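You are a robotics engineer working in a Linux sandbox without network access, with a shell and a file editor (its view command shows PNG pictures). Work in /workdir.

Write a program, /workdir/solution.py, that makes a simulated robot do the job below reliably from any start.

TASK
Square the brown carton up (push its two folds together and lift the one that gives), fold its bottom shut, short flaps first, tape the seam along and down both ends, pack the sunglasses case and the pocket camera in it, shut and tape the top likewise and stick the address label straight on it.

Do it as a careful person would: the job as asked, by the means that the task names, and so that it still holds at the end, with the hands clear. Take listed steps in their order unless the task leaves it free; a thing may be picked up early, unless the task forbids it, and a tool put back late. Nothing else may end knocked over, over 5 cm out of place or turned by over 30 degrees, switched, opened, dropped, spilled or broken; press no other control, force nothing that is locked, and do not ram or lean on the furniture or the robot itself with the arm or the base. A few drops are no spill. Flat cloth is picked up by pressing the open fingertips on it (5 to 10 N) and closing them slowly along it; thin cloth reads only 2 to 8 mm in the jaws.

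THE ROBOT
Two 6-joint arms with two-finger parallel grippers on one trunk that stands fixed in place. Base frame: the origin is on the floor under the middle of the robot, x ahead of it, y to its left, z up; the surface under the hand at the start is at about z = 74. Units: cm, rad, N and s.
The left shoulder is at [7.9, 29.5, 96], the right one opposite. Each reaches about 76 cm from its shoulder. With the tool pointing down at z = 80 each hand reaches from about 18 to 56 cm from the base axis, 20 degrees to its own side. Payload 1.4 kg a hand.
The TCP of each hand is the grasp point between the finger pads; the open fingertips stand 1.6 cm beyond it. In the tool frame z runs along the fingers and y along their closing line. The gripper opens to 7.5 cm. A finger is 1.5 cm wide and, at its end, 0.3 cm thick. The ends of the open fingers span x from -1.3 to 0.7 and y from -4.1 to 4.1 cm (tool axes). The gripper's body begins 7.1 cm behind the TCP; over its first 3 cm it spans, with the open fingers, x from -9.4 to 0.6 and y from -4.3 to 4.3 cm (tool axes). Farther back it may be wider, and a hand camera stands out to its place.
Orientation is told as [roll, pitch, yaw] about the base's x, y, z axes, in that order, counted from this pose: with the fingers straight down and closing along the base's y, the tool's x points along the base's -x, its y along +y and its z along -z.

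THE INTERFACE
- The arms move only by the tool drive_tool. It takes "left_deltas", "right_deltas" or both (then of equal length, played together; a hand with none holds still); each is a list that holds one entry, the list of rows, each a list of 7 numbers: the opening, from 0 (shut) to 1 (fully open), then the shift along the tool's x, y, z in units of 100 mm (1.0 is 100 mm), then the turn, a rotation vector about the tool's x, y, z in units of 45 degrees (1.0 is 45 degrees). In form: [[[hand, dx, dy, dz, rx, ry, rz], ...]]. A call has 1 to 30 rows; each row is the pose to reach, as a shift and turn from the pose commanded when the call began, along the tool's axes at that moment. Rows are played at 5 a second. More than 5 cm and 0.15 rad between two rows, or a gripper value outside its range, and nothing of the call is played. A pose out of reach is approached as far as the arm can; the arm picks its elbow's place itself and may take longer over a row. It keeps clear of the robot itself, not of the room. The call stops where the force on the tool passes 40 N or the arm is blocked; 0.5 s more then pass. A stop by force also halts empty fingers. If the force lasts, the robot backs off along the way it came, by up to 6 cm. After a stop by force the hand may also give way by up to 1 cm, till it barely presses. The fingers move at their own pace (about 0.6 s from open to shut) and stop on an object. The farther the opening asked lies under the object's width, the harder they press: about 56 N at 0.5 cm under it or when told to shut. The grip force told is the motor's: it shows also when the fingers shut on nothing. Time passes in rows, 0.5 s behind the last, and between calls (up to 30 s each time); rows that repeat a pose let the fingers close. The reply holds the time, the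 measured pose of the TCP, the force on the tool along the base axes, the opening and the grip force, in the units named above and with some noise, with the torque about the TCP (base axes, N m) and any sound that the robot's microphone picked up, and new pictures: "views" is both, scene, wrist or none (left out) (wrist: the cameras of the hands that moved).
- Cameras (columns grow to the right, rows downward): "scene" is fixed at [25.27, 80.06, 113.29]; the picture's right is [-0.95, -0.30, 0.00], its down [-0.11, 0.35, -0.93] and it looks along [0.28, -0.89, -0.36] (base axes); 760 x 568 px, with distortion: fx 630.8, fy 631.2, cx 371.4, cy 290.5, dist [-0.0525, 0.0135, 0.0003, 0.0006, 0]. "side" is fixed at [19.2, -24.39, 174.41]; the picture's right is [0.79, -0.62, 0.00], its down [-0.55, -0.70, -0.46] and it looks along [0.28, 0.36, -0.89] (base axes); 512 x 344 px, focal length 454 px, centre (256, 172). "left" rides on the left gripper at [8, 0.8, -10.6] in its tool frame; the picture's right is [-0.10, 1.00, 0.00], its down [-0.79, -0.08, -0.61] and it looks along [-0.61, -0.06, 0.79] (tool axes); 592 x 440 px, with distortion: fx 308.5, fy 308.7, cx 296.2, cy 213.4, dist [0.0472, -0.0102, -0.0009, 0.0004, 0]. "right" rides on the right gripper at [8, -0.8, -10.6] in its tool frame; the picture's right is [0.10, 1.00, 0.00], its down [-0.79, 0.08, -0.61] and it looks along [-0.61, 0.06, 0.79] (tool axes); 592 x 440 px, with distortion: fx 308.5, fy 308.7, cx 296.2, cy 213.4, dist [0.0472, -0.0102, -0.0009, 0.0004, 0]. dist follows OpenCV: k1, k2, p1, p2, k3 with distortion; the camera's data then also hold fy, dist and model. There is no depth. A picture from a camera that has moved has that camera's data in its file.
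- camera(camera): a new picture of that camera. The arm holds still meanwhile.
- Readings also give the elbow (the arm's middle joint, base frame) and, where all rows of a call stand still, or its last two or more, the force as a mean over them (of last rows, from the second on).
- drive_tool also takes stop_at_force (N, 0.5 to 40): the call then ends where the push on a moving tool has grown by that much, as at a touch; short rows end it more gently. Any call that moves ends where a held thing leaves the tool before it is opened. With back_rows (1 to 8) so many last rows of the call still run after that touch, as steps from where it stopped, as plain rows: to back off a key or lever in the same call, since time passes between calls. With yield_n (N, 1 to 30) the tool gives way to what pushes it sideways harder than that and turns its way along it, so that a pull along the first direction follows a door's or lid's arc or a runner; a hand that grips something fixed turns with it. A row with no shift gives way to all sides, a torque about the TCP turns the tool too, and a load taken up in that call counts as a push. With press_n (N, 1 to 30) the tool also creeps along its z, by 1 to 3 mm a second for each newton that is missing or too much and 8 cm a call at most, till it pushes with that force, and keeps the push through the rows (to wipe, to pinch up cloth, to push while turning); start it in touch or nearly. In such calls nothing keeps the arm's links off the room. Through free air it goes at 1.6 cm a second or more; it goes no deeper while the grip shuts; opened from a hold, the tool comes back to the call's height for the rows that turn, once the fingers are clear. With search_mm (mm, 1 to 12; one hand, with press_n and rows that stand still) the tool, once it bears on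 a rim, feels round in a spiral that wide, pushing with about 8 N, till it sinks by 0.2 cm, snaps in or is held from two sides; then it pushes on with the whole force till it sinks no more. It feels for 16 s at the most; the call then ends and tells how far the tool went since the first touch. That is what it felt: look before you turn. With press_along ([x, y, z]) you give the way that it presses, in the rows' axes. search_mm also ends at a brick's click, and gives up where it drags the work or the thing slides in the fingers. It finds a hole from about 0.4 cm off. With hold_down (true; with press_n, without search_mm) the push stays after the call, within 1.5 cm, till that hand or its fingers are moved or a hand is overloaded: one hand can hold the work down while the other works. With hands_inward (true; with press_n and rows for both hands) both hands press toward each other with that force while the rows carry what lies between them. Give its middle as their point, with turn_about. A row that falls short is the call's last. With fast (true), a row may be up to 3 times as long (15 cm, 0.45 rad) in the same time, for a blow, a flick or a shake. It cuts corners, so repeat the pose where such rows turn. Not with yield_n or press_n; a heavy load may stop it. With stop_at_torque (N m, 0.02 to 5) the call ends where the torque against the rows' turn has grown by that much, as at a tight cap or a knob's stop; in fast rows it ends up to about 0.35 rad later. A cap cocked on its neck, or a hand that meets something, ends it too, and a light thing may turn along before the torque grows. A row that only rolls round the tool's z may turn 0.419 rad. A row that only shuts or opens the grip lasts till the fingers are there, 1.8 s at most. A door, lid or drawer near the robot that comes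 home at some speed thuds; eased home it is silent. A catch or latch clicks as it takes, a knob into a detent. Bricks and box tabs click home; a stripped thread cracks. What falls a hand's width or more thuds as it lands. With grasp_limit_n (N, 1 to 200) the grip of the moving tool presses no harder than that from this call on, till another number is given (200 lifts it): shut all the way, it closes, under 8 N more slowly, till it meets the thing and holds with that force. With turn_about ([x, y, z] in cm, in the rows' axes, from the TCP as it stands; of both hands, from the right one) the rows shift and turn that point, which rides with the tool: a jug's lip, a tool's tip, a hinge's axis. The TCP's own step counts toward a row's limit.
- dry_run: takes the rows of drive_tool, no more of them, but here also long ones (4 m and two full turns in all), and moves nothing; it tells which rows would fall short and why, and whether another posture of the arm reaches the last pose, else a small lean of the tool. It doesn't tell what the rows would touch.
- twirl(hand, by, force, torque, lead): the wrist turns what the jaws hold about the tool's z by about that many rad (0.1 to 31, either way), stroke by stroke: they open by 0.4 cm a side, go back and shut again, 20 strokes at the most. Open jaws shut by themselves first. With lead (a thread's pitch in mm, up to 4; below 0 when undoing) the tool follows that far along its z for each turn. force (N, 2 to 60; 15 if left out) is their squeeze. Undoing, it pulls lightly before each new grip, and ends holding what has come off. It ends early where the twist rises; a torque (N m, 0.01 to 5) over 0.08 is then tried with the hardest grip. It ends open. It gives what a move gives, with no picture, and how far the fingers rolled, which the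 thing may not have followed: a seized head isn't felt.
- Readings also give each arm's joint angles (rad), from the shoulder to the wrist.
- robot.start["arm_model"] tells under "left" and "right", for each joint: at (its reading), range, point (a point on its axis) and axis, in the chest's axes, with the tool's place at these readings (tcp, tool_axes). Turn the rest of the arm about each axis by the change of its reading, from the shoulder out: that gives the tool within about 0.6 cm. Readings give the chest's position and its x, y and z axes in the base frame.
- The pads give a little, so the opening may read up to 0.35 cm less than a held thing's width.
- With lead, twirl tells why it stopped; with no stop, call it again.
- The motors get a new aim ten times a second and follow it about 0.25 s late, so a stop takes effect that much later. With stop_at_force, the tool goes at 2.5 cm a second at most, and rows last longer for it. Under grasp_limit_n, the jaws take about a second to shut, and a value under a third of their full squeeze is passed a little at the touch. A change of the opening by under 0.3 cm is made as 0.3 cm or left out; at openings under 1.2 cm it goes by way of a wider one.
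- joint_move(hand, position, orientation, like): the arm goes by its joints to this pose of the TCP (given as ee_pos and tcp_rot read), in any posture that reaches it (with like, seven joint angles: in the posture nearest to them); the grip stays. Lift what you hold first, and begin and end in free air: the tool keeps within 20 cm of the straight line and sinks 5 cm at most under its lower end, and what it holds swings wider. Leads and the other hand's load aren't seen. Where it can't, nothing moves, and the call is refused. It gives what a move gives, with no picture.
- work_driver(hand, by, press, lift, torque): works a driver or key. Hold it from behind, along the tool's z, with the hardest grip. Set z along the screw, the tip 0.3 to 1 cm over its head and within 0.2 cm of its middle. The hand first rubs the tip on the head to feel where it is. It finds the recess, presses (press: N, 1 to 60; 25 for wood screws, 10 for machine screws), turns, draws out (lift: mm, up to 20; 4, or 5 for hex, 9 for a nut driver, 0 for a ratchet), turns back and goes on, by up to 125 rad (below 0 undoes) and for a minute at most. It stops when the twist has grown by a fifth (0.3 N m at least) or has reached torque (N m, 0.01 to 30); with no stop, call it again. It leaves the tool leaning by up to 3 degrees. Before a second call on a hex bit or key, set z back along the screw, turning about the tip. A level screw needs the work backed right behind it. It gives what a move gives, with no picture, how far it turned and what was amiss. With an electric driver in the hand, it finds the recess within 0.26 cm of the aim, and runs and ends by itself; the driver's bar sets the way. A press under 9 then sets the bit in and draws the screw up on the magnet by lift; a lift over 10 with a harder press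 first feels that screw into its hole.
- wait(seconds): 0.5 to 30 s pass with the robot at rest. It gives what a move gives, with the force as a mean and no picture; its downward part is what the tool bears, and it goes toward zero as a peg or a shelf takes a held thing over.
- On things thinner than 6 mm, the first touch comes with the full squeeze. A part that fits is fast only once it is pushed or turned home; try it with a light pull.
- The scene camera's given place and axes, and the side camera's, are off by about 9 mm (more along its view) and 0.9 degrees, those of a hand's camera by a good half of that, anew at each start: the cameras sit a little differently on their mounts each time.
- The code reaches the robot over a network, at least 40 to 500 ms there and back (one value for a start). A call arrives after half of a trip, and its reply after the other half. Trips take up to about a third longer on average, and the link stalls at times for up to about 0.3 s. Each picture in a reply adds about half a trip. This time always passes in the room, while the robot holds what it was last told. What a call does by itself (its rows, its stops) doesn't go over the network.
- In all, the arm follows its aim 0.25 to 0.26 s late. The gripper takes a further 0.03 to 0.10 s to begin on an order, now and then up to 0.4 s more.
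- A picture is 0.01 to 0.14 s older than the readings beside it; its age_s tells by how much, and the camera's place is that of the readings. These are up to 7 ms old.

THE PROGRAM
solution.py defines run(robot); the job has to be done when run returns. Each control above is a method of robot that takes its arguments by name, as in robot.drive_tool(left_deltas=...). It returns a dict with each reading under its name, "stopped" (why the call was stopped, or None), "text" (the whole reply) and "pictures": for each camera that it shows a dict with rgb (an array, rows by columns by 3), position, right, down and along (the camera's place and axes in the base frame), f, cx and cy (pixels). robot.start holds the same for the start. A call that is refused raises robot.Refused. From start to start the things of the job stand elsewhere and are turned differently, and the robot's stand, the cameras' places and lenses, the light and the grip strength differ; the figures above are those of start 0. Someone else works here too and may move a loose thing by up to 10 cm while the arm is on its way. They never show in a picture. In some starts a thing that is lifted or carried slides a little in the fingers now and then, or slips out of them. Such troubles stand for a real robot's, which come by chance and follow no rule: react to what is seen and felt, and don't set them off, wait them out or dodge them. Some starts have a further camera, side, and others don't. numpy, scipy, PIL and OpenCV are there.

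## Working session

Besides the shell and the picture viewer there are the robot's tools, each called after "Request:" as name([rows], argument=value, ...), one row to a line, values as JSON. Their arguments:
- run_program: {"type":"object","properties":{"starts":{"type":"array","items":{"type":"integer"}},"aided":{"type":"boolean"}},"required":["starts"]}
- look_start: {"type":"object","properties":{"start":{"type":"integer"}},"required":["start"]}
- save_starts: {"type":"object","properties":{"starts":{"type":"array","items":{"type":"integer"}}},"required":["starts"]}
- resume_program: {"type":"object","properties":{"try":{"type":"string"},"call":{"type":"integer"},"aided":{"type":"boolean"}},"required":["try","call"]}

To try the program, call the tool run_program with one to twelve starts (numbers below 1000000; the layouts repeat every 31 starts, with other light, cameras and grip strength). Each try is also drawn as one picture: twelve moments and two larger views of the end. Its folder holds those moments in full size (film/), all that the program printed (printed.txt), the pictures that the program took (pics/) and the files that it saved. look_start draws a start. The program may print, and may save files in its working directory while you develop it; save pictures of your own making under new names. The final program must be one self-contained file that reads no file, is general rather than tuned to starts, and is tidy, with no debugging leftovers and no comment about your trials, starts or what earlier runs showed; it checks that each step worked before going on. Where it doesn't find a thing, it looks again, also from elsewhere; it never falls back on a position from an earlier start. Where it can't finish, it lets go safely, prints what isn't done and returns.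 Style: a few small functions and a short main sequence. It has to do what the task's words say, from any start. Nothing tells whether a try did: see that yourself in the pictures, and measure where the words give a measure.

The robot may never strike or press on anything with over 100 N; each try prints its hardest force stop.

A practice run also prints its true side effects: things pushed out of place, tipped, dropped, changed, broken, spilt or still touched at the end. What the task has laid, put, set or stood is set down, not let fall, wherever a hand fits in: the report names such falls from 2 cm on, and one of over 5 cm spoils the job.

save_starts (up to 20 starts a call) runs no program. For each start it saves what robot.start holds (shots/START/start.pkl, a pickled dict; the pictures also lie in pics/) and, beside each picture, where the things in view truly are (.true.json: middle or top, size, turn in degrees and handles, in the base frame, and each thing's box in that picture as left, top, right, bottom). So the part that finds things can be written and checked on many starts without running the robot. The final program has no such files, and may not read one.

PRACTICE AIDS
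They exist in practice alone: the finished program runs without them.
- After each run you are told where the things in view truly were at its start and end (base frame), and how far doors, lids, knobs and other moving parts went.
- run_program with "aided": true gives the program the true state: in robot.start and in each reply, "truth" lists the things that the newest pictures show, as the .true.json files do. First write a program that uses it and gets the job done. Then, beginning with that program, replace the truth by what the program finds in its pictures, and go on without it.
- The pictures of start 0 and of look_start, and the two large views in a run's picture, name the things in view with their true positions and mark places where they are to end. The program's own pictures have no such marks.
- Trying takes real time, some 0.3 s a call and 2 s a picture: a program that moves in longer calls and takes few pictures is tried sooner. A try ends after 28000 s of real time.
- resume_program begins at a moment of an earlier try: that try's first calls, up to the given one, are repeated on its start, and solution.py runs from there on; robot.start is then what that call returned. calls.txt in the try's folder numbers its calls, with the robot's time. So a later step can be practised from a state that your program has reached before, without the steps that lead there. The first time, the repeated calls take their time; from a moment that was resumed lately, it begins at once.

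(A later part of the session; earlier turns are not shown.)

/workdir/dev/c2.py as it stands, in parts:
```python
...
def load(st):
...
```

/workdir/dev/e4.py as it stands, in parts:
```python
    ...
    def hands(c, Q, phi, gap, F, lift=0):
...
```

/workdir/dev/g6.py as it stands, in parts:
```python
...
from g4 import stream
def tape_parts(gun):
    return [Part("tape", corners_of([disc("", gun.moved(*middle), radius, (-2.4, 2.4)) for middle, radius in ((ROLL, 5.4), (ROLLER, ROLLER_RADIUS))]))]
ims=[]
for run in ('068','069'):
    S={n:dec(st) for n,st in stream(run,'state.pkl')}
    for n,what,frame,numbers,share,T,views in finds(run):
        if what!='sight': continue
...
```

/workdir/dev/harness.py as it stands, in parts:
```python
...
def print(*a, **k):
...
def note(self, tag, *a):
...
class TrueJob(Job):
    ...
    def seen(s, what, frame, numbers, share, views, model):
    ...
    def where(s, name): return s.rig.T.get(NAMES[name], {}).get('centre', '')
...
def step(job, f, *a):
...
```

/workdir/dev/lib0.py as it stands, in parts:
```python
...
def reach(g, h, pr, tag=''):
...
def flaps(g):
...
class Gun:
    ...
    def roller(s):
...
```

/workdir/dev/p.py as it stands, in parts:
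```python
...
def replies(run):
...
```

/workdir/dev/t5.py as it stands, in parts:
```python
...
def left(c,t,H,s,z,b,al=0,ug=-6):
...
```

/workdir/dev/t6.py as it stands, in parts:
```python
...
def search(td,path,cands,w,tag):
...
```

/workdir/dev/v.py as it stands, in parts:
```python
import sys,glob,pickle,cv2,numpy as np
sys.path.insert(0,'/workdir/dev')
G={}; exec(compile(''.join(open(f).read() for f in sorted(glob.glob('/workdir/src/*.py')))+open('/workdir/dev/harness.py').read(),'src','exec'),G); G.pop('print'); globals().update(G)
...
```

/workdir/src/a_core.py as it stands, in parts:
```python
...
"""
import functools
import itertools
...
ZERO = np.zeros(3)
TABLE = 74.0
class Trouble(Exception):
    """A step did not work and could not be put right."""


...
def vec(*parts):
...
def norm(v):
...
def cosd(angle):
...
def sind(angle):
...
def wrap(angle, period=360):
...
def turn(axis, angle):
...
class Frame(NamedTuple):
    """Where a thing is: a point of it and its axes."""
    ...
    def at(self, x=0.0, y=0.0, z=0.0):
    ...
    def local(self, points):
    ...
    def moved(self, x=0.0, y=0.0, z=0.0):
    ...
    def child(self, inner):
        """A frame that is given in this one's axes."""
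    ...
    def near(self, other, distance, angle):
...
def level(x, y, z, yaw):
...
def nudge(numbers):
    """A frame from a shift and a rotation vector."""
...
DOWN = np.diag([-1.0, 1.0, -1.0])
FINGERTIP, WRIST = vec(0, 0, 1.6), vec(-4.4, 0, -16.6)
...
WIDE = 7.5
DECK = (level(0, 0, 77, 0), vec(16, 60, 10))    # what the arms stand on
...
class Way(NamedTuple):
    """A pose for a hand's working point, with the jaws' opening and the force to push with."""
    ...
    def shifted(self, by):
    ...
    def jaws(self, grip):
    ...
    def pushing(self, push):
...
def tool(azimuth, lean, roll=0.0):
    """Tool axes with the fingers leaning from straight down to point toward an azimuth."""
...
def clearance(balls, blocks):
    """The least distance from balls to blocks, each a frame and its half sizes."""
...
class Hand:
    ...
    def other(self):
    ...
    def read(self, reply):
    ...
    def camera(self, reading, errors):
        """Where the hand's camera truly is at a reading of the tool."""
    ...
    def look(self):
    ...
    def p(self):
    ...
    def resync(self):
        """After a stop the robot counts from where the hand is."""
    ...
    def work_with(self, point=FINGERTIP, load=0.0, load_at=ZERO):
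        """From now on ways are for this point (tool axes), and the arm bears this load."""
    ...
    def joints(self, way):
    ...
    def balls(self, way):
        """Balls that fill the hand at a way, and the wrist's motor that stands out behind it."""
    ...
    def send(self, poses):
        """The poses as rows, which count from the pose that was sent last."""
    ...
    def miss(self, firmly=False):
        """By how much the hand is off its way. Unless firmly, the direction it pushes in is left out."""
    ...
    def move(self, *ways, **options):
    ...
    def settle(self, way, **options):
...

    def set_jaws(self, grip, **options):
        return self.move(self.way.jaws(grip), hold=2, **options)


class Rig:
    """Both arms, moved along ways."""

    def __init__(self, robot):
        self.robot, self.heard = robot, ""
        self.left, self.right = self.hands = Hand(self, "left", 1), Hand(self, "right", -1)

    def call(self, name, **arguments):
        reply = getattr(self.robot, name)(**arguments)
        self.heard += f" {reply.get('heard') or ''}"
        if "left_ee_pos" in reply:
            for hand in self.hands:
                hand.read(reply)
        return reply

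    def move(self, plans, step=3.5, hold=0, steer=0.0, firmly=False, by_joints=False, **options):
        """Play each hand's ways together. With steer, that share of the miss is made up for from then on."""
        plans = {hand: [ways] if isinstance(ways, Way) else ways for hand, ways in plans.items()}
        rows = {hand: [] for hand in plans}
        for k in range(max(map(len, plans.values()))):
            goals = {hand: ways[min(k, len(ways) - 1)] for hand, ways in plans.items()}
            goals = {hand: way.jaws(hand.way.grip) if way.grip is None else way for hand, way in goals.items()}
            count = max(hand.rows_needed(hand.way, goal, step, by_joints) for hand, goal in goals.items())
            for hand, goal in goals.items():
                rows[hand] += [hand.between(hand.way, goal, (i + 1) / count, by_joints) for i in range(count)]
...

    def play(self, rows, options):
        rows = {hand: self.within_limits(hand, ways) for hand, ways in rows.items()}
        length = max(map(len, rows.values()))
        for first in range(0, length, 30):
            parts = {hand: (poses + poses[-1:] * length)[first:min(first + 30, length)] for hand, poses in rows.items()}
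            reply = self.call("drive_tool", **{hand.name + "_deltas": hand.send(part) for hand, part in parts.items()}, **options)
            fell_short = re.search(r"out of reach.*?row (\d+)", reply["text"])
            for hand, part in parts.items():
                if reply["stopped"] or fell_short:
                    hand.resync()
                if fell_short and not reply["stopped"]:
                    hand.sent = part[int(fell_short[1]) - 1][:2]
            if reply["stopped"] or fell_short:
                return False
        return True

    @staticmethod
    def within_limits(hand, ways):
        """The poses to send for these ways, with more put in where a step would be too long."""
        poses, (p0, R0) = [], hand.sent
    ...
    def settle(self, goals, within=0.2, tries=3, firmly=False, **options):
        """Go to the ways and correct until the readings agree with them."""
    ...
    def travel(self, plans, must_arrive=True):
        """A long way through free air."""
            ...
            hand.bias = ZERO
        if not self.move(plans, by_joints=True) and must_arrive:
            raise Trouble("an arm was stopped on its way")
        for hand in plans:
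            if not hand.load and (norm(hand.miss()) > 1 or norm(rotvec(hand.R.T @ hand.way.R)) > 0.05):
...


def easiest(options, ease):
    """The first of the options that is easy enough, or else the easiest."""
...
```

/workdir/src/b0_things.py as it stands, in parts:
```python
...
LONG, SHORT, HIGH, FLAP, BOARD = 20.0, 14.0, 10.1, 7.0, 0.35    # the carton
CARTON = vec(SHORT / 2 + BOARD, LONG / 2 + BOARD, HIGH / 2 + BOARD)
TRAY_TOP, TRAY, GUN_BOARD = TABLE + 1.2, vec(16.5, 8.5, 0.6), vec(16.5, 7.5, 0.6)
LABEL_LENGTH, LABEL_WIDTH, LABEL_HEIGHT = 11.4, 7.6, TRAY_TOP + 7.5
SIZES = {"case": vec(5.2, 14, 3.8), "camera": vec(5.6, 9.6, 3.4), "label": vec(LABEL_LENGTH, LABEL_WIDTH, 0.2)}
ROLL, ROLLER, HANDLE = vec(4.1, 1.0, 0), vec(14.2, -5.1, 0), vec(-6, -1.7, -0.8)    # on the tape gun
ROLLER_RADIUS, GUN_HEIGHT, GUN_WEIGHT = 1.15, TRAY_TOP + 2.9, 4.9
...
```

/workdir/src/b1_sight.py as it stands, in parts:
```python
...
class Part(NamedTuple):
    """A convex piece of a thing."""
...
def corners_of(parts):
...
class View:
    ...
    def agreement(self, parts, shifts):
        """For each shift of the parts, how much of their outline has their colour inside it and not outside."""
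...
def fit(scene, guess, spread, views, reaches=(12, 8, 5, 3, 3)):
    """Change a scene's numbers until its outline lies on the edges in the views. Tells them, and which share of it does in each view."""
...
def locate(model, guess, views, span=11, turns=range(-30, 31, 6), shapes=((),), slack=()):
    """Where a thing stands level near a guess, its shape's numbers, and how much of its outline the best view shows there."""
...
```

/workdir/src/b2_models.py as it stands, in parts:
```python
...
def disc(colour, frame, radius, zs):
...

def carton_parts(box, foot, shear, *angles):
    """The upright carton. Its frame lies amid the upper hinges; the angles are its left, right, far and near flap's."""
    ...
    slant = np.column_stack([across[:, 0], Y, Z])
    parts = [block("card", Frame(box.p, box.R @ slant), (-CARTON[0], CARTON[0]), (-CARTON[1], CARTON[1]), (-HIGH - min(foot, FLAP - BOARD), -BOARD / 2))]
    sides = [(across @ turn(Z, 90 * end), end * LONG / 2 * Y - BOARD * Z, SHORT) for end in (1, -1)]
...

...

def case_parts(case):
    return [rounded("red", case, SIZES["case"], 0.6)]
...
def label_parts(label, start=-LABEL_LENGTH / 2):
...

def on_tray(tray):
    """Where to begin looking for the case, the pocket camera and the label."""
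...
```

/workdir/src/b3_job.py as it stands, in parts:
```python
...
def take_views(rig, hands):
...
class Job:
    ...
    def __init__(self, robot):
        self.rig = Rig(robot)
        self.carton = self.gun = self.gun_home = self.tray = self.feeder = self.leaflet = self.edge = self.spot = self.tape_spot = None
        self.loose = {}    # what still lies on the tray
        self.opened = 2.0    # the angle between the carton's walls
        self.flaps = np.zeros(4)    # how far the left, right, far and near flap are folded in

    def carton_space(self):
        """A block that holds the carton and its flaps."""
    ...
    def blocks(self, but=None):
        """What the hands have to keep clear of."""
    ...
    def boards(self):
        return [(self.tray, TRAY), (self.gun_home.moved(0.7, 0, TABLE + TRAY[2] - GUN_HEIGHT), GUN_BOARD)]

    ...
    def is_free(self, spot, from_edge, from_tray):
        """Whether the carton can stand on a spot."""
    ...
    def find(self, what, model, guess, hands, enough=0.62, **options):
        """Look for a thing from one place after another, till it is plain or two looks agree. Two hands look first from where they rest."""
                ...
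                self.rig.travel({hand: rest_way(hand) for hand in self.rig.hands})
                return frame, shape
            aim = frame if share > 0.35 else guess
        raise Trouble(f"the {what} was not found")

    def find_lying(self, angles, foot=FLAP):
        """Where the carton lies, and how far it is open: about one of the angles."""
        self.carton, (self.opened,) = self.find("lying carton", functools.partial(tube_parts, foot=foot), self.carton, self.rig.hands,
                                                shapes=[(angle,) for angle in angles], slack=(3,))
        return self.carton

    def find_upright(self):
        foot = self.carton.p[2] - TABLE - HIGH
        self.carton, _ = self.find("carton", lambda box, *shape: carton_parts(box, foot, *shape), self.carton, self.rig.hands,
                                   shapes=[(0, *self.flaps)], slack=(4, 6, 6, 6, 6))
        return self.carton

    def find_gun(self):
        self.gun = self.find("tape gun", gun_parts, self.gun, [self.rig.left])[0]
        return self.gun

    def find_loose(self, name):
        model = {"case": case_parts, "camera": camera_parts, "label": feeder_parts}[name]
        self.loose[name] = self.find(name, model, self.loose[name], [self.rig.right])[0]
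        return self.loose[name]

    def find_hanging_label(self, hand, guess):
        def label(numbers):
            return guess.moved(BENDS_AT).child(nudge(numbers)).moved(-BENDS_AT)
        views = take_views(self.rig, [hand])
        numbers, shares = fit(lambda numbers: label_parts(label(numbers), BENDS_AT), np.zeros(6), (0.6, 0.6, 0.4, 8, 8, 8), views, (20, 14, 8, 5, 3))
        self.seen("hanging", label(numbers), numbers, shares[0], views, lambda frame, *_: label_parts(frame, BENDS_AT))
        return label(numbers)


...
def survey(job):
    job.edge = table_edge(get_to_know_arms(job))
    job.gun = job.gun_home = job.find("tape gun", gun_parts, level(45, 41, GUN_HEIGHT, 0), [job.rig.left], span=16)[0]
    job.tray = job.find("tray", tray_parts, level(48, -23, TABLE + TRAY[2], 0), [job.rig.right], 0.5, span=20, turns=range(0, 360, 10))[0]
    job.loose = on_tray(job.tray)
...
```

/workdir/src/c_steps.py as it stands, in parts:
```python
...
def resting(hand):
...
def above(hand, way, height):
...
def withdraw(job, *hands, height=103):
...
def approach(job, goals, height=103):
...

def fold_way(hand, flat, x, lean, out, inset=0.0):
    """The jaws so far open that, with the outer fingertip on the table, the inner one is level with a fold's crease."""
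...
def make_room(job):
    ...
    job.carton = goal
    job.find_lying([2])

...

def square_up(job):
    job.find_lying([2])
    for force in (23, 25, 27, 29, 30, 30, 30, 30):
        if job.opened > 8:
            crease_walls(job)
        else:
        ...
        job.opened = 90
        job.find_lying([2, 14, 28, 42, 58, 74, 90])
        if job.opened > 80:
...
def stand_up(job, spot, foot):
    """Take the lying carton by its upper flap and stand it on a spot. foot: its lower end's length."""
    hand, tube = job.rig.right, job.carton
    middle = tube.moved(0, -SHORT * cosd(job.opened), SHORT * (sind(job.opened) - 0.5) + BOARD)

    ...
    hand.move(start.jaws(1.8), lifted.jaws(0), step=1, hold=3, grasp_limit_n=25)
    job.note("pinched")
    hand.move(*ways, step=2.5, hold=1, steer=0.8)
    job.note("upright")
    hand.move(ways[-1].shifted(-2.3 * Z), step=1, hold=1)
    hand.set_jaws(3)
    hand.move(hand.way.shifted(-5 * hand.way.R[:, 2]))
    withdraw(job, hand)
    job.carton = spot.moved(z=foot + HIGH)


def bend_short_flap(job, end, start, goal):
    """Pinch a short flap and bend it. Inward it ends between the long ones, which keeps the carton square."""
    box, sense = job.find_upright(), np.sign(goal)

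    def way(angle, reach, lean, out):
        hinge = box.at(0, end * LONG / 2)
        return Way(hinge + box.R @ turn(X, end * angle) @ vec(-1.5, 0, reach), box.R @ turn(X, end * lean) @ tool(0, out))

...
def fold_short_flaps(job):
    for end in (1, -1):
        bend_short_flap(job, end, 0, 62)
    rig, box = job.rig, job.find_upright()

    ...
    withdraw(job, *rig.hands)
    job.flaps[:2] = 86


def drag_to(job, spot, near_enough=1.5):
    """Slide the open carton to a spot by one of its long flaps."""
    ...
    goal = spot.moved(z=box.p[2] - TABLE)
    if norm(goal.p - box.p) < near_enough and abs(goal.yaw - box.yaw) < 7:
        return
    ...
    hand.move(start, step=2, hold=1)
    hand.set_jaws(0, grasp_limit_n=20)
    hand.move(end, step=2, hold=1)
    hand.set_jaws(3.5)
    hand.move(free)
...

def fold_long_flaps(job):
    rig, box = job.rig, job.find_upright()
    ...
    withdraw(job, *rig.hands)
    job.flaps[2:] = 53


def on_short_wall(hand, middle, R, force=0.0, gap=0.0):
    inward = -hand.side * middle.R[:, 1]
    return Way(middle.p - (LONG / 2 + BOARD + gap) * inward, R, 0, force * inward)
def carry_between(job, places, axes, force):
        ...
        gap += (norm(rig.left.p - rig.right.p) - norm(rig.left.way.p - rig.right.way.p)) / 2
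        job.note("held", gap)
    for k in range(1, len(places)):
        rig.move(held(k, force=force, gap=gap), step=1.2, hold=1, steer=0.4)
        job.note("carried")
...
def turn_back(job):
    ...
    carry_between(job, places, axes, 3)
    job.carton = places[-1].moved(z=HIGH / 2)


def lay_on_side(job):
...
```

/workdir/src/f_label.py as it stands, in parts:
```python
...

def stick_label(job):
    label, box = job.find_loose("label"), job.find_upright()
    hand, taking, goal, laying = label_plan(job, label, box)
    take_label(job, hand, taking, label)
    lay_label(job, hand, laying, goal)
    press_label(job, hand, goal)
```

```bash
cd /workdir && cat > tmp/e.py <<'EOF'
import sys; sys.path.insert(0,'/workdir/dev'); from ed import *
A='src/a_core.py'; J='src/b3_job.py'; C='src/c_steps.py'; M='src/b2_models.py'
sub(A,'''    """A step did not work and could not be put right."""
''','''    """A step did not work."""


def expect(condition, complaint):
    if not condition and not MOCK:
        raise Trouble(complaint)
''')
sub(A,'self.robot, self.heard = robot, ""','self.robot, self.heard, self.moves = robot, "", 0')
fn(A,'call','''
    def call(self, name, **arguments):
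        try:
            reply = getattr(self.robot, name)(**arguments)
        except self.robot.Refused as refusal:
            raise Trouble(str(refusal)) from refusal
        self.heard += f" {reply.get('heard') or ''}"
        if "left_ee_pos" in reply:
            for hand in self.hands:
                hand.read(reply)
        return reply

    def has_heard(self, sound):
        """Whether there was such a sound since this was last asked."""
        heard, self.heard = self.heard, ""
        return sound in heard
''')
fn(A,'play','''
    def play(self, rows, options):
        """Tells whether all rows were in reach."""
        rows = {hand: self.within_limits(hand, ways) for hand, ways in rows.items()}
        length, self.moves = max(map(len, rows.values())), self.moves + 1
        for first in range(0, length, 30):
            parts = {hand: (poses + poses[-1:] * length)[first:min(first + 30, length)] for hand, poses in rows.items()}
            reply = self.call("drive_tool", **{hand.name + "_deltas": hand.send(part) for hand, part in parts.items()}, **options)
            fell_short = re.search(r"out of reach.*?row (\\d+)", reply["text"])
            for hand, part in parts.items():
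                if reply["stopped"] or fell_short:
                    hand.resync()
                if fell_short and not reply["stopped"]:
                    hand.sent = part[int(fell_short[1]) - 1][:2]
            expect(not reply["stopped"], reply["stopped"])
            if fell_short:
                return False
        return True
''')
fn(A,'set_jaws','''
    def set_jaws(self, grip, **options):
        return self.move(self.way.jaws(grip), hold=2, **options)

    def holds(self, width, within):
        return abs(self.opening - width) < within

    def back_off(self, by):
        """Stop pushing, without dragging along what the hand touches, and move away."""
        self.bias, here = ZERO, Way(self.p, self.way.R)
        self.move(here, here, here.shifted(by), step=2)
''')
sub(A,'''        if not self.move(plans, by_joints=True) and must_arrive:
            raise Trouble("an arm was stopped on its way")
''','''        expect(self.move(plans, by_joints=True) or not must_arrive, "an arm fell short of its way")
''')
sub(M,'''def case_parts(case):''','''def tape_parts(gun):
    """The tape on the gun, from its roll to the roller."""
    return [Part("tape", corners_of([disc("tape", gun.moved(*middle), radius, (-2.4, 2.4)) for middle, radius in ((ROLL, 5.4), (ROLLER, ROLLER_RADIUS))]))]


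def case_parts(case):''')
sub(J,'self.carton = self.gun = self.gun_home = self.tray =','self.carton = self.gun = self.gun_home = self.gun_board = self.tray =')
sub(J,'''        self.flaps = np.zeros(4)    # how far the left, right, far and near flap are folded in
''','''        self.flaps = np.zeros(4)    # how far the left, right, far and near flap are folded in
        self.carton_seen_at = None    # after how many moves
''')
sub(J,'(self.gun_home.moved(0.7, 0, TABLE + TRAY[2] - GUN_HEIGHT), GUN_BOARD)','(self.gun_board, GUN_BOARD)')
sub(J,'return frame, shape\n            aim','return frame, shape, views[-3:]\n            aim')
fn(J,'find_lying','''
    def find_lying(self, angles, foot=FLAP):
        """Where the carton lies, and how far it is open: about one of the angles."""
        if self.carton_seen_at != self.rig.moves:
            self.carton, (self.opened,), _ = self.find("lying carton", functools.partial(tube_parts, foot=foot), level(*self.carton.p[:2], TABLE, self.carton.yaw),
                                                       self.rig.hands, shapes=[(angle,) for angle in angles], slack=(3,))
            self.carton_seen_at = self.rig.moves
        return self.carton
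''')
fn(J,'find_upright','''
    def find_upright(self):
        """Where the carton stands. A flap that plainly stands otherwise than expected is noted."""
        if self.carton_seen_at != self.rig.moves:
            self.carton, shape, views = self.find("carton", carton_parts, self.carton, self.rig.hands, shapes=[(0, *self.flaps)], slack=CARTON_SLACK)
            self.carton_seen_at = self.rig.moves
            for k in range(4):
                angles = (shape[k + 1], 0, 28, 53, 86)
                scores = [sum(view.agreement(carton_parts(self.carton, *shape[:k + 1], angle, *shape[k + 2:]), ZERO[None])[0] for view in views) for angle in angles]
                if max(scores) > scores[0] + 7:
                    self.flaps[k] = angles[np.argmax(scores)]
                    self.note("FLAP", k, vec(*scores))
        return self.carton
''')
sub(M,'def carton_parts(box, foot, shear, *angles):','def carton_parts(box, shear, *angles):')
sub(M,'(-HIGH - min(foot, FLAP - BOARD), -BOARD / 2)','(max(TABLE - box.p[2], BOARD - HIGH - FLAP), -BOARD / 2)')
sub('src/b0_things.py','TRAY_TOP, TRAY,','CARTON_SLACK = (4, 6, 6, 6, 6)    # degrees that its walls and flaps may stand otherwise than expected\nTRAY_TOP, TRAY,')
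sub(J,'self.gun = self.find("tape gun", gun_parts, self.gun, [self.rig.left])[0]','self.gun = self.find("tape gun", gun_parts, self.gun, [self.rig.left], 0.75)[0]')
fn(J,'find_loose','''
    def find_loose(self, name):
        self.loose[name] = self.find(name, MODELS[name], self.loose[name], [self.rig.right])[0]
        return self.loose[name]

    def expect_unmoved(self, hand, what, frame):
        """A last look at a thing, from the hand that is about to take it."""
        views = [hand.look()]
        now, _, share = locate(MODELS[what], frame, views)
        self.seen(what, now, (), share, views, MODELS[what])
        expect(share < 0.5 or now.near(frame, 1.5, 10), f"the {what} has been moved")
''')
sub(M,'''def on_tray(tray):''','''MODELS = {"tape gun": gun_parts, "case": case_parts, "camera": camera_parts, "label": feeder_parts}


def on_tray(tray):''')
sub(J,'''    job.gun = job.gun_home = job.find("tape gun", gun_parts, level(45, 41, GUN_HEIGHT, 0), [job.rig.left], span=16)[0]
''','''    job.gun = job.find("tape gun", gun_parts, level(45, 41, GUN_HEIGHT, 0), [job.rig.left], 0.75, span=16)[0]
    job.gun_board = job.gun.moved(0.7, 0, TABLE + TRAY[2] - GUN_HEIGHT)
''')
# steps
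sub(C,'''def fold_way(hand,''','''def get_clear(job):
    """Take the hands off whatever they touch or pinch, and back to where they rest."""
    busy = [hand for hand in job.rig.hands if not resting(hand)]
    for hand in busy:
        hand.back_off(ZERO)
        hand.set_jaws(min(hand.opening + 2.5, WIDE))
    for hand in busy:
        if hand.p[2] < 99:
            hand.back_off(2 * Z - 2 * hand.R[:, 2])
    if busy:
        withdraw(job, *busy)


def attempt(job, step, *arguments):
    """Do a step. Where it goes wrong, get clear and begin it anew, with a new look."""
    for tries_left in (3, 2, 1, 0):
        try:
            return step(job, *arguments)
        except Trouble as trouble:
            print(f"{step.__name__}: {trouble}")
            job.note("TROUBLE")
            for _ in range(2):
                with contextlib.suppress(Trouble):
                    get_clear(job)
            if not tries_left:
                raise


def fold_way(hand,''')
sub(A,'import functools','import contextlib\nimport functools')
sub(C,'''def square_up(job):
    job.find_lying([2])
    for force in (23, 25, 27, 29, 30, 30, 30, 30):
''','''def square_up(job):
    angles = (2, 14, 28, 42, 58, 74, 90)
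    job.find_lying(angles)
    for force in (23, 25, 27, 29, 30, 30):
''')
sub(C,'job.find_lying([2, 14, 28, 42, 58, 74, 90])','job.find_lying(angles)')
sub(C,'hand, tube = job.rig.right, job.carton\n    middle','hand, tube = job.rig.right, job.find_lying([job.opened], foot)\n    middle')
sub(C,'''    job.note("pinched")
    hand.move(*ways''','''    job.note("pinched")
    expect(hand.holds(BOARD, 0.25), "the flap is not in the jaws")
    hand.move(*ways''')
sub(C,'''    job.carton = spot.moved(z=foot + HIGH)
''','''    job.carton = spot.moved(z=foot + HIGH)
    job.find_upright()
''')
fn(C,'bend_short_flap','''
def bend_short_flap(job, end):
    """Pinch a short flap and bend it in between the long ones, which keeps the carton square."""
    box = job.find_upright()

    def way(angle, reach, lean, out):
        hinge = box.at(0, end * LONG / 2)
        return Way(hinge + box.R @ turn(X, end * angle) @ vec(-1.5, 0, reach), box.R @ turn(X, end * lean) @ tool(0, out))

    def path(out):
        bends = [(angle, 4.5, angle) for angle in (27, 39, 50, 62, 35)]
        return [way(*place, out) for place in ((0, 10, 22), (0, 4.5, 15), (12, 4.5, 15), *bends, (33, 11, 33))]
    options = [(hand, out) for out in (28, 20, 36, 10) for hand in job.rig.hands[::-end]]
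    hand, out = easiest(options, lambda hand, out: hand.ease(path(out), job.blocks()))
    over, down, pinch, *bend, back, free = path(out)
    approach(job, {hand: over.jaws(4.5)})
    hand.move(down, step=2, hold=1)
    hand.move(pinch.jaws(0), hold=3, grasp_limit_n=20)
    job.note("pinched", hand.name, out)
    expect(hand.holds(0.5, 0.4), "the flap is not in the jaws")
    hand.move(*bend, hold=1)
    job.note("bent")
    hand.move(back)
    hand.set_jaws(3)
    hand.move(free)
    withdraw(job, hand)
    job.flaps[int(end < 0)] = 28
''')
sub(C,'''    for end in (1, -1):
        bend_short_flap(job, end, 0, 62)
''','''    job.find_upright()
    for end, angle in zip((1, -1), job.flaps):
        if angle < 15:
            bend_short_flap(job, end)
''')
sub(C,'''    job.flaps[:2] = 86
''','''    job.flaps[:2] = 86
    job.find_upright()
    expect(job.flaps[:2].min() > 70, "the short flaps did not stay down")
''')
sub(C,'if norm(goal.p - box.p) < near_enough and abs(goal.yaw - box.yaw) < 7:','if box.near(goal, near_enough, 7):')
sub(C,'''    hand.set_jaws(0, grasp_limit_n=20)
    hand.move(end''','''    hand.set_jaws(0, grasp_limit_n=20)
    expect(hand.holds(0.5, 0.4), "the flap is not in the jaws")
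    hand.move(end''')
sub(C,'''    withdraw(job, hand)
    job.carton = goal
''','''    withdraw(job, hand)
    job.carton = goal
    expect(job.find_upright().near(goal, 3, 10), "the carton did not get to its place")
''')
sub(C,'''    job.flaps[2:] = 53
''','''    job.flaps[2:] = 53
    job.find_upright()
    look_along_seam(job)
    expect(job.flaps[2:].min() > 36, "the long flaps sprang open again")
''')
sub(C,'''def fold_long_flaps(job):''','''def look_along_seam(job):
    """From the seam's line, the right hand sees best where it runs and how the long flaps stand. Tells the view."""
    hand, box = job.rig.right, job.carton
    job.rig.travel({hand: above(hand, Way(box.at(0, -12, 16), box.R @ tool(90, 30), WIDE), 0)})
    views = take_views(job.rig, [hand])
    shapes = [(0, 88, 88, *angles) for angles in itertools.product((10, 32, 53, 72, 90), repeat=2)]
    box, shape, share = locate(carton_parts, box, views, 4, (-8, -4, 0, 4, 8), shapes, CARTON_SLACK)
    job.seen("seam", box, shape, share, views, carton_parts)
    expect(share > 0.55, "the carton is not where it stood")
    job.carton, job.flaps[2:] = box, shape[3:]
    return views[0]


def fold_long_flaps(job):''')
sub(C,'''        job.note("held", gap)
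''','''        job.note("held", gap)
    expect(abs(gap - 0.4) < 1.2, "the carton is not between the fingertips")
''')
sub(C,'''    job.carton = places[-1].moved(z=HIGH / 2)
''','''    job.carton = places[-1].moved(z=HIGH / 2)
    expect(job.find_upright().near(places[-1], 5, 12), "the carton did not turn")
''')
EOF
python3 tmp/e.py
cat > src/d_taping.py <<'EOF'


# ---------------------------------------------------------------- the tape gun

GUN_AXES = DOWN @ turn(Z, 180)    # in the hand that tapes with it
ROLLER_IN_HAND = GUN_AXES.T @ (ROLLER - HANDLE)
ON_TOP, ON_WALL = -6.5 * Z, 5.5 * Y    # the roller's push


def handle_grip(gun, lean=None):
    """The grip for taping, or with a lean the one turned the other way round, for shifting the gun."""
    R = gun.R @ (GUN_AXES if lean is None else tool(0, lean))
    return Way(gun.at(*HANDLE) + R @ FINGERTIP, R, 0)


def grip_gun(job, grip):
    hand = job.rig.left
    approach(job, {hand: grip.shifted(7 * Z).jaws(5.5)}, 98)
    job.expect_unmoved(hand, "tape gun", job.gun)
    hand.move(grip.jaws(5.5), step=2, hold=1)
    expect(norm(hand.miss()) < 1.2, "the fingers did not get round the tape gun's handle")
    hand.set_jaws(0, grasp_limit_n=200)
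    job.note("gun gripped")
    expect(hand.holds(2.2, 0.4), "the tape gun is not in the jaws")
    hand.work_with(load=GUN_WEIGHT, load_at=grip.R.T @ (job.gun.at(1.2) - grip.p) + FINGERTIP)


def release_gun(job, grip):
    hand = job.rig.left
    hand.settle(grip.shifted(0.8 * Z))
    hand.work_with()
    hand.move(grip, step=1, hold=1)
    hand.set_jaws(5.5)
    hand.move(hand.way.shifted(7 * Z))
    job.note("gun released")
    withdraw(job, hand)


def shift_gun(job, goal):
    hand, gun = job.rig.left, job.gun
    lean, = easiest([(10,), (20,), (30,), (40,)], lambda lean: hand.ease([handle_grip(gun, lean), handle_grip(goal, lean)]))
    grip_gun(job, handle_grip(gun, lean))
    hand.move(*(handle_grip(place, lean).shifted(1.2 * Z) for place in (gun, goal)), step=2)
    job.gun = goal
    release_gun(job, handle_grip(goal, lean))
    expect(job.find_gun().near(goal, 2.5, 10), "the tape gun did not get to its place")


def turn_gun(job):
    """Turn the gun on its board so that the hand can take it for taping."""
    def place(angle, nearer):
        R = turn(Z, angle)
        return Frame(vec(*job.gun_board.at(3.4 - nearer, 1)[:2], GUN_HEIGHT) - R @ ROLL, R)
    options = itertools.product((-55, -62, -70), (6, 9, 12, 3))
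    gun = job.find_gun()
    job.gun_home = job.gun_home or gun
    shift_gun(job, place(*easiest(options, lambda *option: job.rig.left.ease([handle_grip(place(*option))], [DECK]))))


def return_gun(job):
    job.find_gun()
    shift_gun(job, job.gun_home)


def gun_way(box, along, height, slope, push=ZERO):
    """The roller's middle over the seam, with the handle leading at a slope. Heights count from the shut flaps."""
    forward, up = vec(0, -cosd(slope), -sind(slope)), vec(0, -sind(slope), cosd(slope))
    R = box.R @ np.column_stack([forward, up, -X]) @ GUN_AXES
    return Way(box.at(0, along, height + 0.45), R, 0, box.R @ push)


def gun_ready(box):
    return gun_way(box, 14, 7, 38)


@contextlib.contextmanager
def holding_gun(job):
    """The left hand has the gun ready beyond the carton, and lays it back whatever happens."""
    hand, grip = job.rig.left, handle_grip(job.find_gun())
    grip_gun(job, grip)
    try:
        hand.move(grip.shifted(10 * Z), step=2)
        hand.work_with(ROLLER_IN_HAND, hand.load, hand.load_at)
        job.rig.travel({hand: gun_ready(job.carton.moved(-8))})
        yield
    finally:
        if hand.holds(2.2, 0.8) or MOCK:
            beside = gun_ready(job.carton.moved(-8))
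            hand.back_off((beside.p - hand.p) * Z)
            hand.move(beside)
            hand.work_with(FINGERTIP, hand.load, hand.load_at)
            job.rig.travel({hand: grip.shifted(10 * Z)})
            release_gun(job, grip)
        hand.work_with()


def line_up(job):
    """See where the seam runs, and how far the gun has sagged sideways in the jaws. Tells whether the flaps are shut."""
    def gun(numbers):
        return Frame(hand.tcp, hand.R @ GUN_AXES).child(nudge(numbers)).moved(*-HANDLE)
    hand = job.rig.left
    hand.settle(gun_ready(job.carton))
    view = look_along_seam(job)
    numbers, (share,) = fit(lambda numbers: tape_parts(gun(numbers)), vec(0, -1, 0, 0, 2, 0), (0.5, 0.5, 0.5, 1, 3, 1), [view], (16, 12, 8, 5, 3))
    job.seen("tape", gun(numbers), (), share, [view], tape_parts)
    expect(share > 0.4, "the tape gun has slid in the jaws")
    sag = (gun(numbers).at(*ROLLER) - hand.p) @ hand.R[:, 2]
    hand.work_with(hand.point + sag * Z, hand.load, hand.load_at)
    job.note("sag", sag, numbers)
    return job.flaps[2:].min() > 82


def roll(hand, box, along, height, slope, push=ZERO):
    """Move the roller, and tell how far along the seam and how high it has got."""
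    hand.move(gun_way(box, along, height, slope, push), step=1.2, hold=1, steer=0.5)
    hand.rig.job.note("roll", along, height, slope, box.local(hand.p) - 0.45 * Z)
    return box.local(hand.p)[1:] - (0, 0.45)


def roll_up_wall(hand, box):
    """Start a strip on the near wall and carry it over the edge. Tells where on the top it has got to, and whether it stuck."""
    wall = -LONG / 2 - BOARD - ROLLER_RADIUS
    hand.move(gun_way(box, 0, 4, 60), gun_way(box, wall - 2, 3.5, 80))
    hand.settle(gun_way(box, wall - 2, -4.5, 80))
    hand.rig.heard = ""
    for height in (-4.5, -4.5, -2.5):
        wall, _ = roll(hand, box, wall, height, 80, ON_WALL)
    stuck = hand.rig.has_heard("rip")
    roll(hand, box, wall, -1, 80, 0.8 * ON_WALL)
    roll(hand, box, wall, 2.4, 80)
    hand.settle(gun_way(box, wall + 2.2, 2.4, 77))
    return wall + 2.2, stuck


def roll_along_top(hand, box, start, slope):
    """Lay tape from a start, over the far edge and down that wall. Tells whether it was heard to come off the roll all the way."""
    _, top = roll(hand, box, start, ROLLER_RADIUS, slope, ON_TOP)
    expect(abs(top - ROLLER_RADIUS) < 1.2, "the roller did not land on the flaps")
    stuck = []
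    for along in np.linspace(start, 7, int((7 - start) / 2.7) + 1)[1:]:
        _, last = roll(hand, box, along, top, np.interp(along, (start, 7), (slope, 40)), ON_TOP)
        stuck.append(hand.rig.has_heard("rip"))
    for along in range(8, 16):
        wall, height = roll(hand, box, along, top, 38, ON_TOP)
        if height < last - 0.6 or MOCK and along == 11:
            return roll_down_and_cut(hand, box, wall, last - ROLLER_RADIUS) and all(stuck)
    raise Trouble("the tape gun did not find the carton's far edge")


def roll_down_and_cut(hand, box, wall, top):
    roll(hand, box, wall + 0.3, top - 1.2, 33)
    wall, _ = roll(hand, box, wall, top - 1.5, 30, -0.8 * ON_WALL)
    hand.rig.heard = ""
    for down in (3, 4.8):
        wall, _ = roll(hand, box, wall, top - down, 30, -ON_WALL)
    stuck = hand.rig.has_heard("rip")
    for slope in (30, 40, 48, 54, 60):
        roll(hand, box, wall, top - 4.8, slope, -0.35 * ON_WALL)
        if hand.rig.has_heard("snap"):
            break
    hand.move(gun_way(box, wall + 2.5, top - 4, 45), gun_way(box, wall + 2.5, 9, 45), step=2)
    return stuck


def pin_carton(job, way, stages):
    hand = job.rig.right
    hand.settle(way.shifted(7 * Z), tries=2)
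    for height, force in stages:
        hand.move(way.shifted(height * Z).pushing(-force * Z), step=1.2, hold=1, steer=0.7)
    job.note("pinned")


def tack_flaps(job):
    """Hold both long flaps shut at the near end, a finger on each, and tape their far half."""
    hand, box = job.rig.left, job.carton
    spread = np.clip(SHORT * (1 - sind(job.flaps[2:].min())) + 2, 5.6, WIDE)
    pin_carton(job, Way(box.at(0, -7, 0.45), box.R @ tool(90, 45), spread), ((2.5, 8), (0.7, 13), (0.2, 18)))
    hand.settle(gun_way(box, -1, 3, 45))
    roll_along_top(hand, box, -1, 45)
    hand.other.back_off(7 * Z)


def lay_strip(job):
    """Pin the carton down beside the seam and lay one strip from wall to wall."""
    hand, box = job.rig.left, job.carton
    pin_carton(job, Way(box.at(5.7, 0, 0.45), box.R @ tool(135, 55, -75), 0), ((0, 6), (0, 15), (0, 23)))
    start, stuck = roll_up_wall(hand, box)
    stuck &= roll_along_top(hand, box, start, 75)
    hand.other.back_off(7 * Z)
    expect(stuck, "the tape did not stick all the way")


def tape_seam(job):
    job.find_upright()
    with holding_gun(job):
        if not line_up(job):
            tack_flaps(job)
            expect(line_up(job), "the tape did not hold the flaps")
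        lay_strip(job)
    look_along_seam(job)
    withdraw(job, job.rig.right)
    expect(job.flaps[2:].min() > 82, "the tape did not hold the flaps")
    job.flaps[:] = 90
EOF
python3 - <<'EOF'
import pickle,collections
for s in (4,17):
    f=open(f'/workdir/runs/067_start{s}/replies.pkl','rb'); c=collections.Counter()
    while True:
        try: n,r=pickle.load(f)
        except EOFError: break
        for h in ('left','right'):
            w=r.get(h+'_gripper_width',9)
            if w<1: c[round(w,2)]+=1
    print(sorted(c.items()))
EOF
sed -n '/\[680\]/,$p' runs/067_start17/out.txt | cut -c1-150 | sed 's/ C\[.*//'
```

```text
[(0.0, 233), (0.04, 74), (0.3, 14), (0.52, 2), (0.55, 1), (0.59, 1), (0.63, 1), (0.67, 1), (0.7, 6), (0.74, 7), (0.81, 2)]
[(0.0, 316), (0.01, 2), (0.06, 17), (0.22, 1), (0.29, 5), (0.3, 15), (0.31, 2), (0.54, 1), (0.56, 2), (0.62, 2), (0.64, 1), (0.69, 1), (0.7, 1), (0.72, 1), (0.73, 1), (0.74, 5), (0.76, 1), (0.77, 5)]
[680] == shift_gun
[683] seen label [46.3 -18.3] 62 q78 err[-0.2 -0.1]-0
[687] seen carton [37.8 4.3] -36 [3. 92. 84. 105. 86.] q64 err[-0.2 0. ]1
[687] plan right 0 -90 15 0 1.4 25 0 2 54
[692] at label [46.9, -17.8, 82.7] y-28.0 t0 [82.6, 82.8] R[44.2 -22.2 83.2]e[0.1 -0. -0.4]
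[693] pinched [46.9, -17.8, 83.2] y-28.0 t0 [82.7, 83.7] R[44.1 -22.2 83.2]e[0.2 -0. 0.2]w0.06
[694] lifted [46.2, -18.0, 96.7] y-28.0 t29 [94.2, 99.1] R[43.9 -22.1 98.5]e[0.4 -0.1 0.5]w0.06
[700] seen hanging [39.4 2.4] 53 [0. -0. 0. -3. 2. -0.] q70 err[1.4 -1.9]90
[700] hanging [39.6, 2.7, 91.2] y-36.0 t39 [87.9, 94.5] -1.48 37.09 R[37.1 -0.7 93.9]e[-0. 0.1 -0. ]w0.06
[703] lay [40.7, 4.7, 88.8] y-37.0 t39 [85.5, 92.2] R[38.1 1.4 91.6]e[-0.2 -0.2 -0.3]w0.06
[704] lay [40.1, 4.2, 87.7] y-37.0 t39 [84.5, 91.0] R[37.6 0.8 90.5]e[-0.1 -0.2 -0.3]w0.06
[705] lay [40.1, 4.0, 87.0] y-37.0 t28 [84.5, 89.6] R[37.2 0.2 89. ]e[0. -0.1 -0. ]w0.06
[706] lay [40.2, 3.8, 86.4] y-37.0 t21 [84.5, 88.4] R[37.2 -0.2 87.8]e[-0.1 -0.1 -0.1]w0.06
[707] lay [40.0, 3.6, 85.6] y-37.0 t10 [84.5, 86.8] R[36.9 -0.5 86.3]e[0.1 -0. 0.1]w0.06
[710] pressed [40.0, 3.6, 85.7] y-37.0 t11 [84.4, 86.9] R[36.9 -0.5 86.3]e[0.1 -0. 0.1]w0.06
[712] let go [39.9, 3.5, 84.9] y-37.0 t9 [84.4, 85.4] R[35.1 -2.9 86. ]e[0.1 -0. 0.5]
[732] dabbed [39.9, 3.4, 84.5] y-37.0 t0 [84.4, 84.5]
[735] == stick_label
```

```bash
cd /workdir && cat > src/e_packing.py <<'EOF'


# ---------------------------------------------------------------- packing

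PACKING_TILT = -13    # lifts the hand's camera clear of the short flap
GRIP_HEIGHT = {"case": 1.5, "camera": 0.9}    # of the fingertips over the item's underside


def item_grip(job, name, box):
    """The grip across an item that comes nearest to the hand's tilt in the carton, and how easily the hand gets there."""
    hand, item = job.rig.right, job.loose[name]
    blocks = job.blocks(name) + [(box.moved(z=(FLAP - HIGH) / 2), CARTON + (1, 1, FLAP / 2 + 0.5))]

    def way(flip, lean, sideways):
        R = item.R @ turn(Y, sideways) @ tool(flip, lean)
        return Way(item.at(z=GRIP_HEIGHT[name] - SIZES[name][2] / 2 + abs(sideways) / 25) + abs(sideways) / 50 * R[:, 2], R, WIDE)

    def ease(*option):
        grip = way(*option)
        reach = hand.joints(grip.shifted(3 * Z))[1] / 3
        return min(reach, clearance(hand.balls(grip), blocks) / 0.3) if reach > 0 else reach - 10
    options = itertools.product((90, -90), (PACKING_TILT, -5, 3, 11, 20), (0, -8, 8, -16, 16, -24, 24, -32, 32, -40, 40))
    option = easiest(sorted(options, key=lambda option: 2 * option[1] + abs(option[2])), ease)
    return way(*option), min(ease(*option), 1.6 - (2 * (option[1] - PACKING_TILT) + abs(option[2])) / 50)


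def in_carton(box, x, height, lean, grip=0.0):
    """The fingertips over the carton's floor, with the wrist leaning back from the far wall."""
    return Way(box.at(x, 2, BOARD + height - HIGH), box.R @ turn(Y, -lean) @ tool(-90, PACKING_TILT), grip)


def packing_spot(job):
    """The free place nearest to the work spot where the right hand gets at the items and fits down into the carton."""
    def ease(spot):
        if not job.is_free(spot, 4.5, 1.5):
            return -100
        box = spot.moved(z=HIGH + BOARD)
        ways = [in_carton(box, *way) for way in ((0.5, 1.5, 9), (0.5, 8, 8), (3.3, 1, 15), (5, 5.5, 18), (-1.2, 2.5, 6))]
        reach = min(job.rig.right.joints(way)[1] for way in ways) / 4
        return min(reach, *(item_grip(job, name, box)[1] for name in GRIP_HEIGHT)) if reach > 0 else reach - 50
    shifts = sorted(itertools.product((2, 0, -2, -4, -6), range(10, -12, -2), (25, 35, 45, 55)), key=lambda shift: norm((shift - vec(0, 0, 35)) / (1, 1, 4)))
    spot, = easiest([(level(*job.spot.at(dx, dy), yaw),) for dx, dy, yaw in shifts], ease)
    job.note("spot", spot.p - job.spot.p, spot.yaw, ease(spot), *(item_grip(job, name, spot.moved(z=HIGH + BOARD))[1] for name in GRIP_HEIGHT))
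    return spot


def take_item(job, name):
    """Lift an item off the tray. Tells the grip that it was taken with."""
    hand, item = job.rig.right, job.find_loose(name)
    grip = item_grip(job, name, job.carton)[0]
    approach(job, {hand: above(hand, grip, grip.p[2] + 7)}, 98)
    job.expect_unmoved(hand, name, item)
    hand.move(grip.shifted(3 * Z), grip, step=2, hold=1)
    expect(norm(hand.miss()) < 1.2, f"the fingers did not get round the {name}")
    hand.set_jaws(0, grasp_limit_n=30)
    job.note("gripped", job.where(name))
    expect(hand.holds(SIZES[name][0], 0.5), f"the {name} is not in the jaws")
    hand.move(grip.jaws(0).shifted(3 * Z), above(hand, grip.jaws(0), 98), step=2.5)
    return grip.jaws(0)


def lower_item(job, name, x, lean):
    hand, box, height = job.rig.right, job.carton, GRIP_HEIGHT[name]
    over, inside = (above(hand, in_carton(box, 0.5, 10, 8), TABLE + HIGH + up) for up in (FLAP + 6, 4))
    job.rig.travel({hand: over})
    hand.settle(over)
    job.note("over")
    for way in (inside, in_carton(box, 0.7, 8, 8), in_carton(box, x, height + 4.4, lean), in_carton(box, x, height + 0.2, lean)):
        hand.move(way, step=1.5, hold=1, steer=0.3)
        job.note("down", job.where(name))
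        if hand.miss()[2] < -2:
            hand.back_off(3 * Z)
            hand.move(over)
            return False
    return True


def pack(job, name, x, lean):
    """Set an item down on the carton's floor. If it does not get there, lay it back."""
    hand, box = job.rig.right, job.find_upright()
    grip = take_item(job, name)
    if not lower_item(job, name, x, lean):
        job.rig.travel({hand: above(hand, grip, 98)})
        hand.move(grip.shifted(3 * Z), grip, step=2, hold=1)
        raise Trouble(f"the {name} did not go down into the carton")
    hand.set_jaws(SIZES[name][0] + 0.7)
    del job.loose[name]
    job.note("released", job.where(name))
    hand.move(in_carton(box, x, 5.5, lean, None), step=2)


def slide_case_aside(job):
    """Draw the case to the near wall, which makes room for the camera."""
    places = ((1.5, 5.5, 10), (4.8, 5.5, 20), (4.8, 2.5, 20), (-1.2, 2.5, 6), (-0.5, 5.5, 6))
    job.rig.right.move(*(in_carton(job.carton, *place) for place in places), step=1.2)
    job.note("slid", job.where("case"))


def leave_carton(job):
    hand, way = job.rig.right, in_carton(job.carton, 0.5, 8, 8, 2)
    hand.move(way, above(hand, way, TABLE + HIGH + 4), above(hand, way, TABLE + HIGH + FLAP + 3), step=2)
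    withdraw(job, hand)


def pack_both(job):
    attempt(job, pack, "case", 0.5, 10)
    slide_case_aside(job)
    leave_carton(job)
    attempt(job, pack, "camera", 3.3, 17)
    leave_carton(job)
EOF
cat > tmp/e.py <<'EOF'
import sys; sys.path.insert(0,'/workdir/dev'); from ed import *
A='src/a_core.py'; J='src/b3_job.py'; C='src/c_steps.py'; L='src/f_label.py'
sub(C,'''    hand, box = job.rig.right, job.carton
    job.rig.travel({hand: above(hand, Way(box.at(0, -12''','''    hand, box = job.rig.right, job.carton
    hand.aside = False
    job.rig.travel({hand: above(hand, Way(box.at(0, -12''')
sub('src/d_taping.py','''    hand.other.back_off(7 * Z)
    expect(stuck''','''    hand.other.back_off(7 * Z)
    withdraw(job, hand.other)
    expect(stuck''')
sub(J,'''lambda frame, *_: label_parts(frame, BENDS_AT))
''','''lambda frame, *_: label_parts(frame, BENDS_AT))
        expect(shares[0] > 0.25, "the label is not in the jaws")
''')
fn(L,'stick_label','''
def stick_label(job):
    label, box = job.find_loose("label"), job.find_upright()
    hand, taking, goal, laying = label_plan(job, label, box)
    take_label(job, hand, taking, label)
    lay_label(job, hand, laying, goal)
    press_label(job, hand, goal)
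    job.label = goal


def check_label(job):
    box = job.find_upright()
    label = job.find("label", label_parts, job.label, job.rig.hands, span=4)[0]
    expect(abs(wrap(label.yaw - box.yaw, 90)) < 10 and norm(label.p - box.p) < 5, "the label does not sit straight on the carton")
''')
sub('dev/mock',"return guess,S[2 if job.k==1 and len(S)>1 else -1]","return guess,S[(0,0,2,-1)[min(job.k,3)] if len(S)>1 else -1],[]")
sub('dev/mock',"M['Job'].find=find;","M['Job'].expect_unmoved=lambda *a:None; M['take_views']=lambda *a:[None]; M['TrueJob'].seen=lambda *a:None; M['fit']=lambda sc,g,*a:(g*0,[1]); M['locate']=lambda m,b,*a:(b,vec(0,88,88,53,53),1); Mock.Refused=KeyError\nM['Job'].find=find;")
EOF
python3 tmp/e.py; cat > dev/x9.py <<'EOF'
STEPS = [(survey,), (square_up,), (stand_up, 'job.spot', 'FLAP'), (fold_short_flaps,), (drag_to, 'job.tape_spot'), (fold_long_flaps,), (turn_gun,), (tape_seam,),
         (turn_back,), (lay_on_side,), (stand_up, 'job.spot', '0.5'), (drag_to, 'packing_spot(job)'), (pack_both,), (drag_to, 'job.spot', '3'), (fold_short_flaps,),
         (drag_to, 'job.tape_spot'), (fold_long_flaps,), (tape_seam,), (return_gun,), (stick_label,), (check_label,)]
def experiment(job):
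    while job.done < (UNTIL or len(STEPS)):
        f, *a = STEPS[job.done]; job.done += 1; a = [eval(x, globals(), dict(job=job)) for x in a]
        f(job, *a) if f in (pack_both, check_label) else attempt(job, f, *a)
        job.note('== ' + f.__name__)
EOF
dev/mk x9.py && time TAGS=spot dev/mock 2>&1 | cut -c1-150
```

```text
4 spot [0. 2. 0.] 35.0 1.6 1.6 1.6
5 spot [0. 0. 0.] 35.0 -0.0 1.6 -0.0
6 spot [0. 0. 0.] 35.0 1.6 1.6 1.6
7 spot [0. 0. 0.] 35.0 1.6 1.6 1.6
12 spot [-2.  2.  0.] 35.0 1.0 1.6 1.0
13 spot [0. 0. 0.] 35.0 1.6 1.6 1.6
14 spot [0. 2. 0.] 35.0 1.6 1.6 1.6
15 spot [0. 0. 0.] 35.0 1.6 1.6 1.6
16 spot [0. 0. 0.] 35.0 1.6 1.6 1.6
17 spot [0. 0. 0.] 35.0 1.6 1.6 1.6
18 spot [0. 0. 0.] 35.0 1.4 1.6 1.4
19 spot [0. 2. 0.] 35.0 1.6 1.6 1.6
24 spot [0. 0. 0.] 35.0 1.2 1.6 1.2
25 spot [0. 0. 0.] 35.0 1.3 1.6 1.3
26 spot [0. 0. 0.] 35.0 1.1 1.6 1.1
27 spot [0. 2. 0.] 35.0 1.1 1.4 1.1
0 spot [0. 0. 0.] 35.0 -2.9 -1.1 -2.9
1 spot [0. 0. 0.] 35.0 1.6 1.6 1.6
2 spot [0. 0. 0.] 35.0 1.6 1.6 1.6
3 spot [0. 2. 0.] 35.0 1.6 1.6 1.6
8 spot [-2.  2.  0.] 35.0 1.6 1.6 1.6
9 spot [0. 0. 0.] 35.0 0.5 1.6 0.5
10 spot [0. 0. 0.] 35.0 0.3 0.3 0.3
11 spot [0. 2. 0.] 35.0 0.5 0.6 0.5
20 spot [0. 0. 0.] 35.0 1.6 1.6 1.6
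21 spot [0. 0. 0.] 35.0 1.6 1.6 1.6
22 spot [0. 0. 0.] 35.0 1.6 1.6 1.6
23 spot [0. 0. 0.] 35.0 -0.7 0.8 -0.7
28 spot [0. 2. 0.] 35.0 1.6 1.6 1.6
29 spot [0. 0. 0.] 35.0 1.6 1.6 1.6
30 spot [0. 0. 0.] 35.0 1.6 1.6 1.6
calls 532 seconds 896.6
grip_gun l.things 31 4:-0.2@1374 14:-0.2@1374 21:-0.2@1374 0:-0.1@1374 1:-0.1@1374
release_gun l.things 31 0:-1.5@1386 1:-1.5@1386 2:-1.5@1386 3:-1.5@1386 4:-1.5@1386
take_item r.reach 2 0:1.7@1616 9:2.0@1611
take_item r.things 2 0:-0.9@1611 23:-0.3@1611
shift_gun l.things 25 20:-0.8@1397 22:-0.8@1397 6:-0.7@1397 19:-0.7@1397 25:-0.7@1397
pin_carton r.deck 11 1:0.4@1523 2:0.4@1523 6:0.4@1523 9:0.4@1523 15:0.4@1523
stand_up r.deck 10 24:-0.5@1155 3:-0.3@1154 5:-0.3@1154 19:-0.3@1154 28:-0.3@1154
fold_long_flaps r.reach 1 8:0.2@1281
pin_carton r.reach 2 8:-4.2@1521 10:1.8@1521
lay_strip r.reach 2 8:-4.2@1543 10:1.8@1543
crease_walls l.things 2 18:-0.4@1096 25:-0.0@1096
make_room r.deck 1 19:0.5@1024
meet_folds r.deck 1 19:0.0@1037
real	2m2.445s
user	4m2.322s
sys	0m0.341s
```

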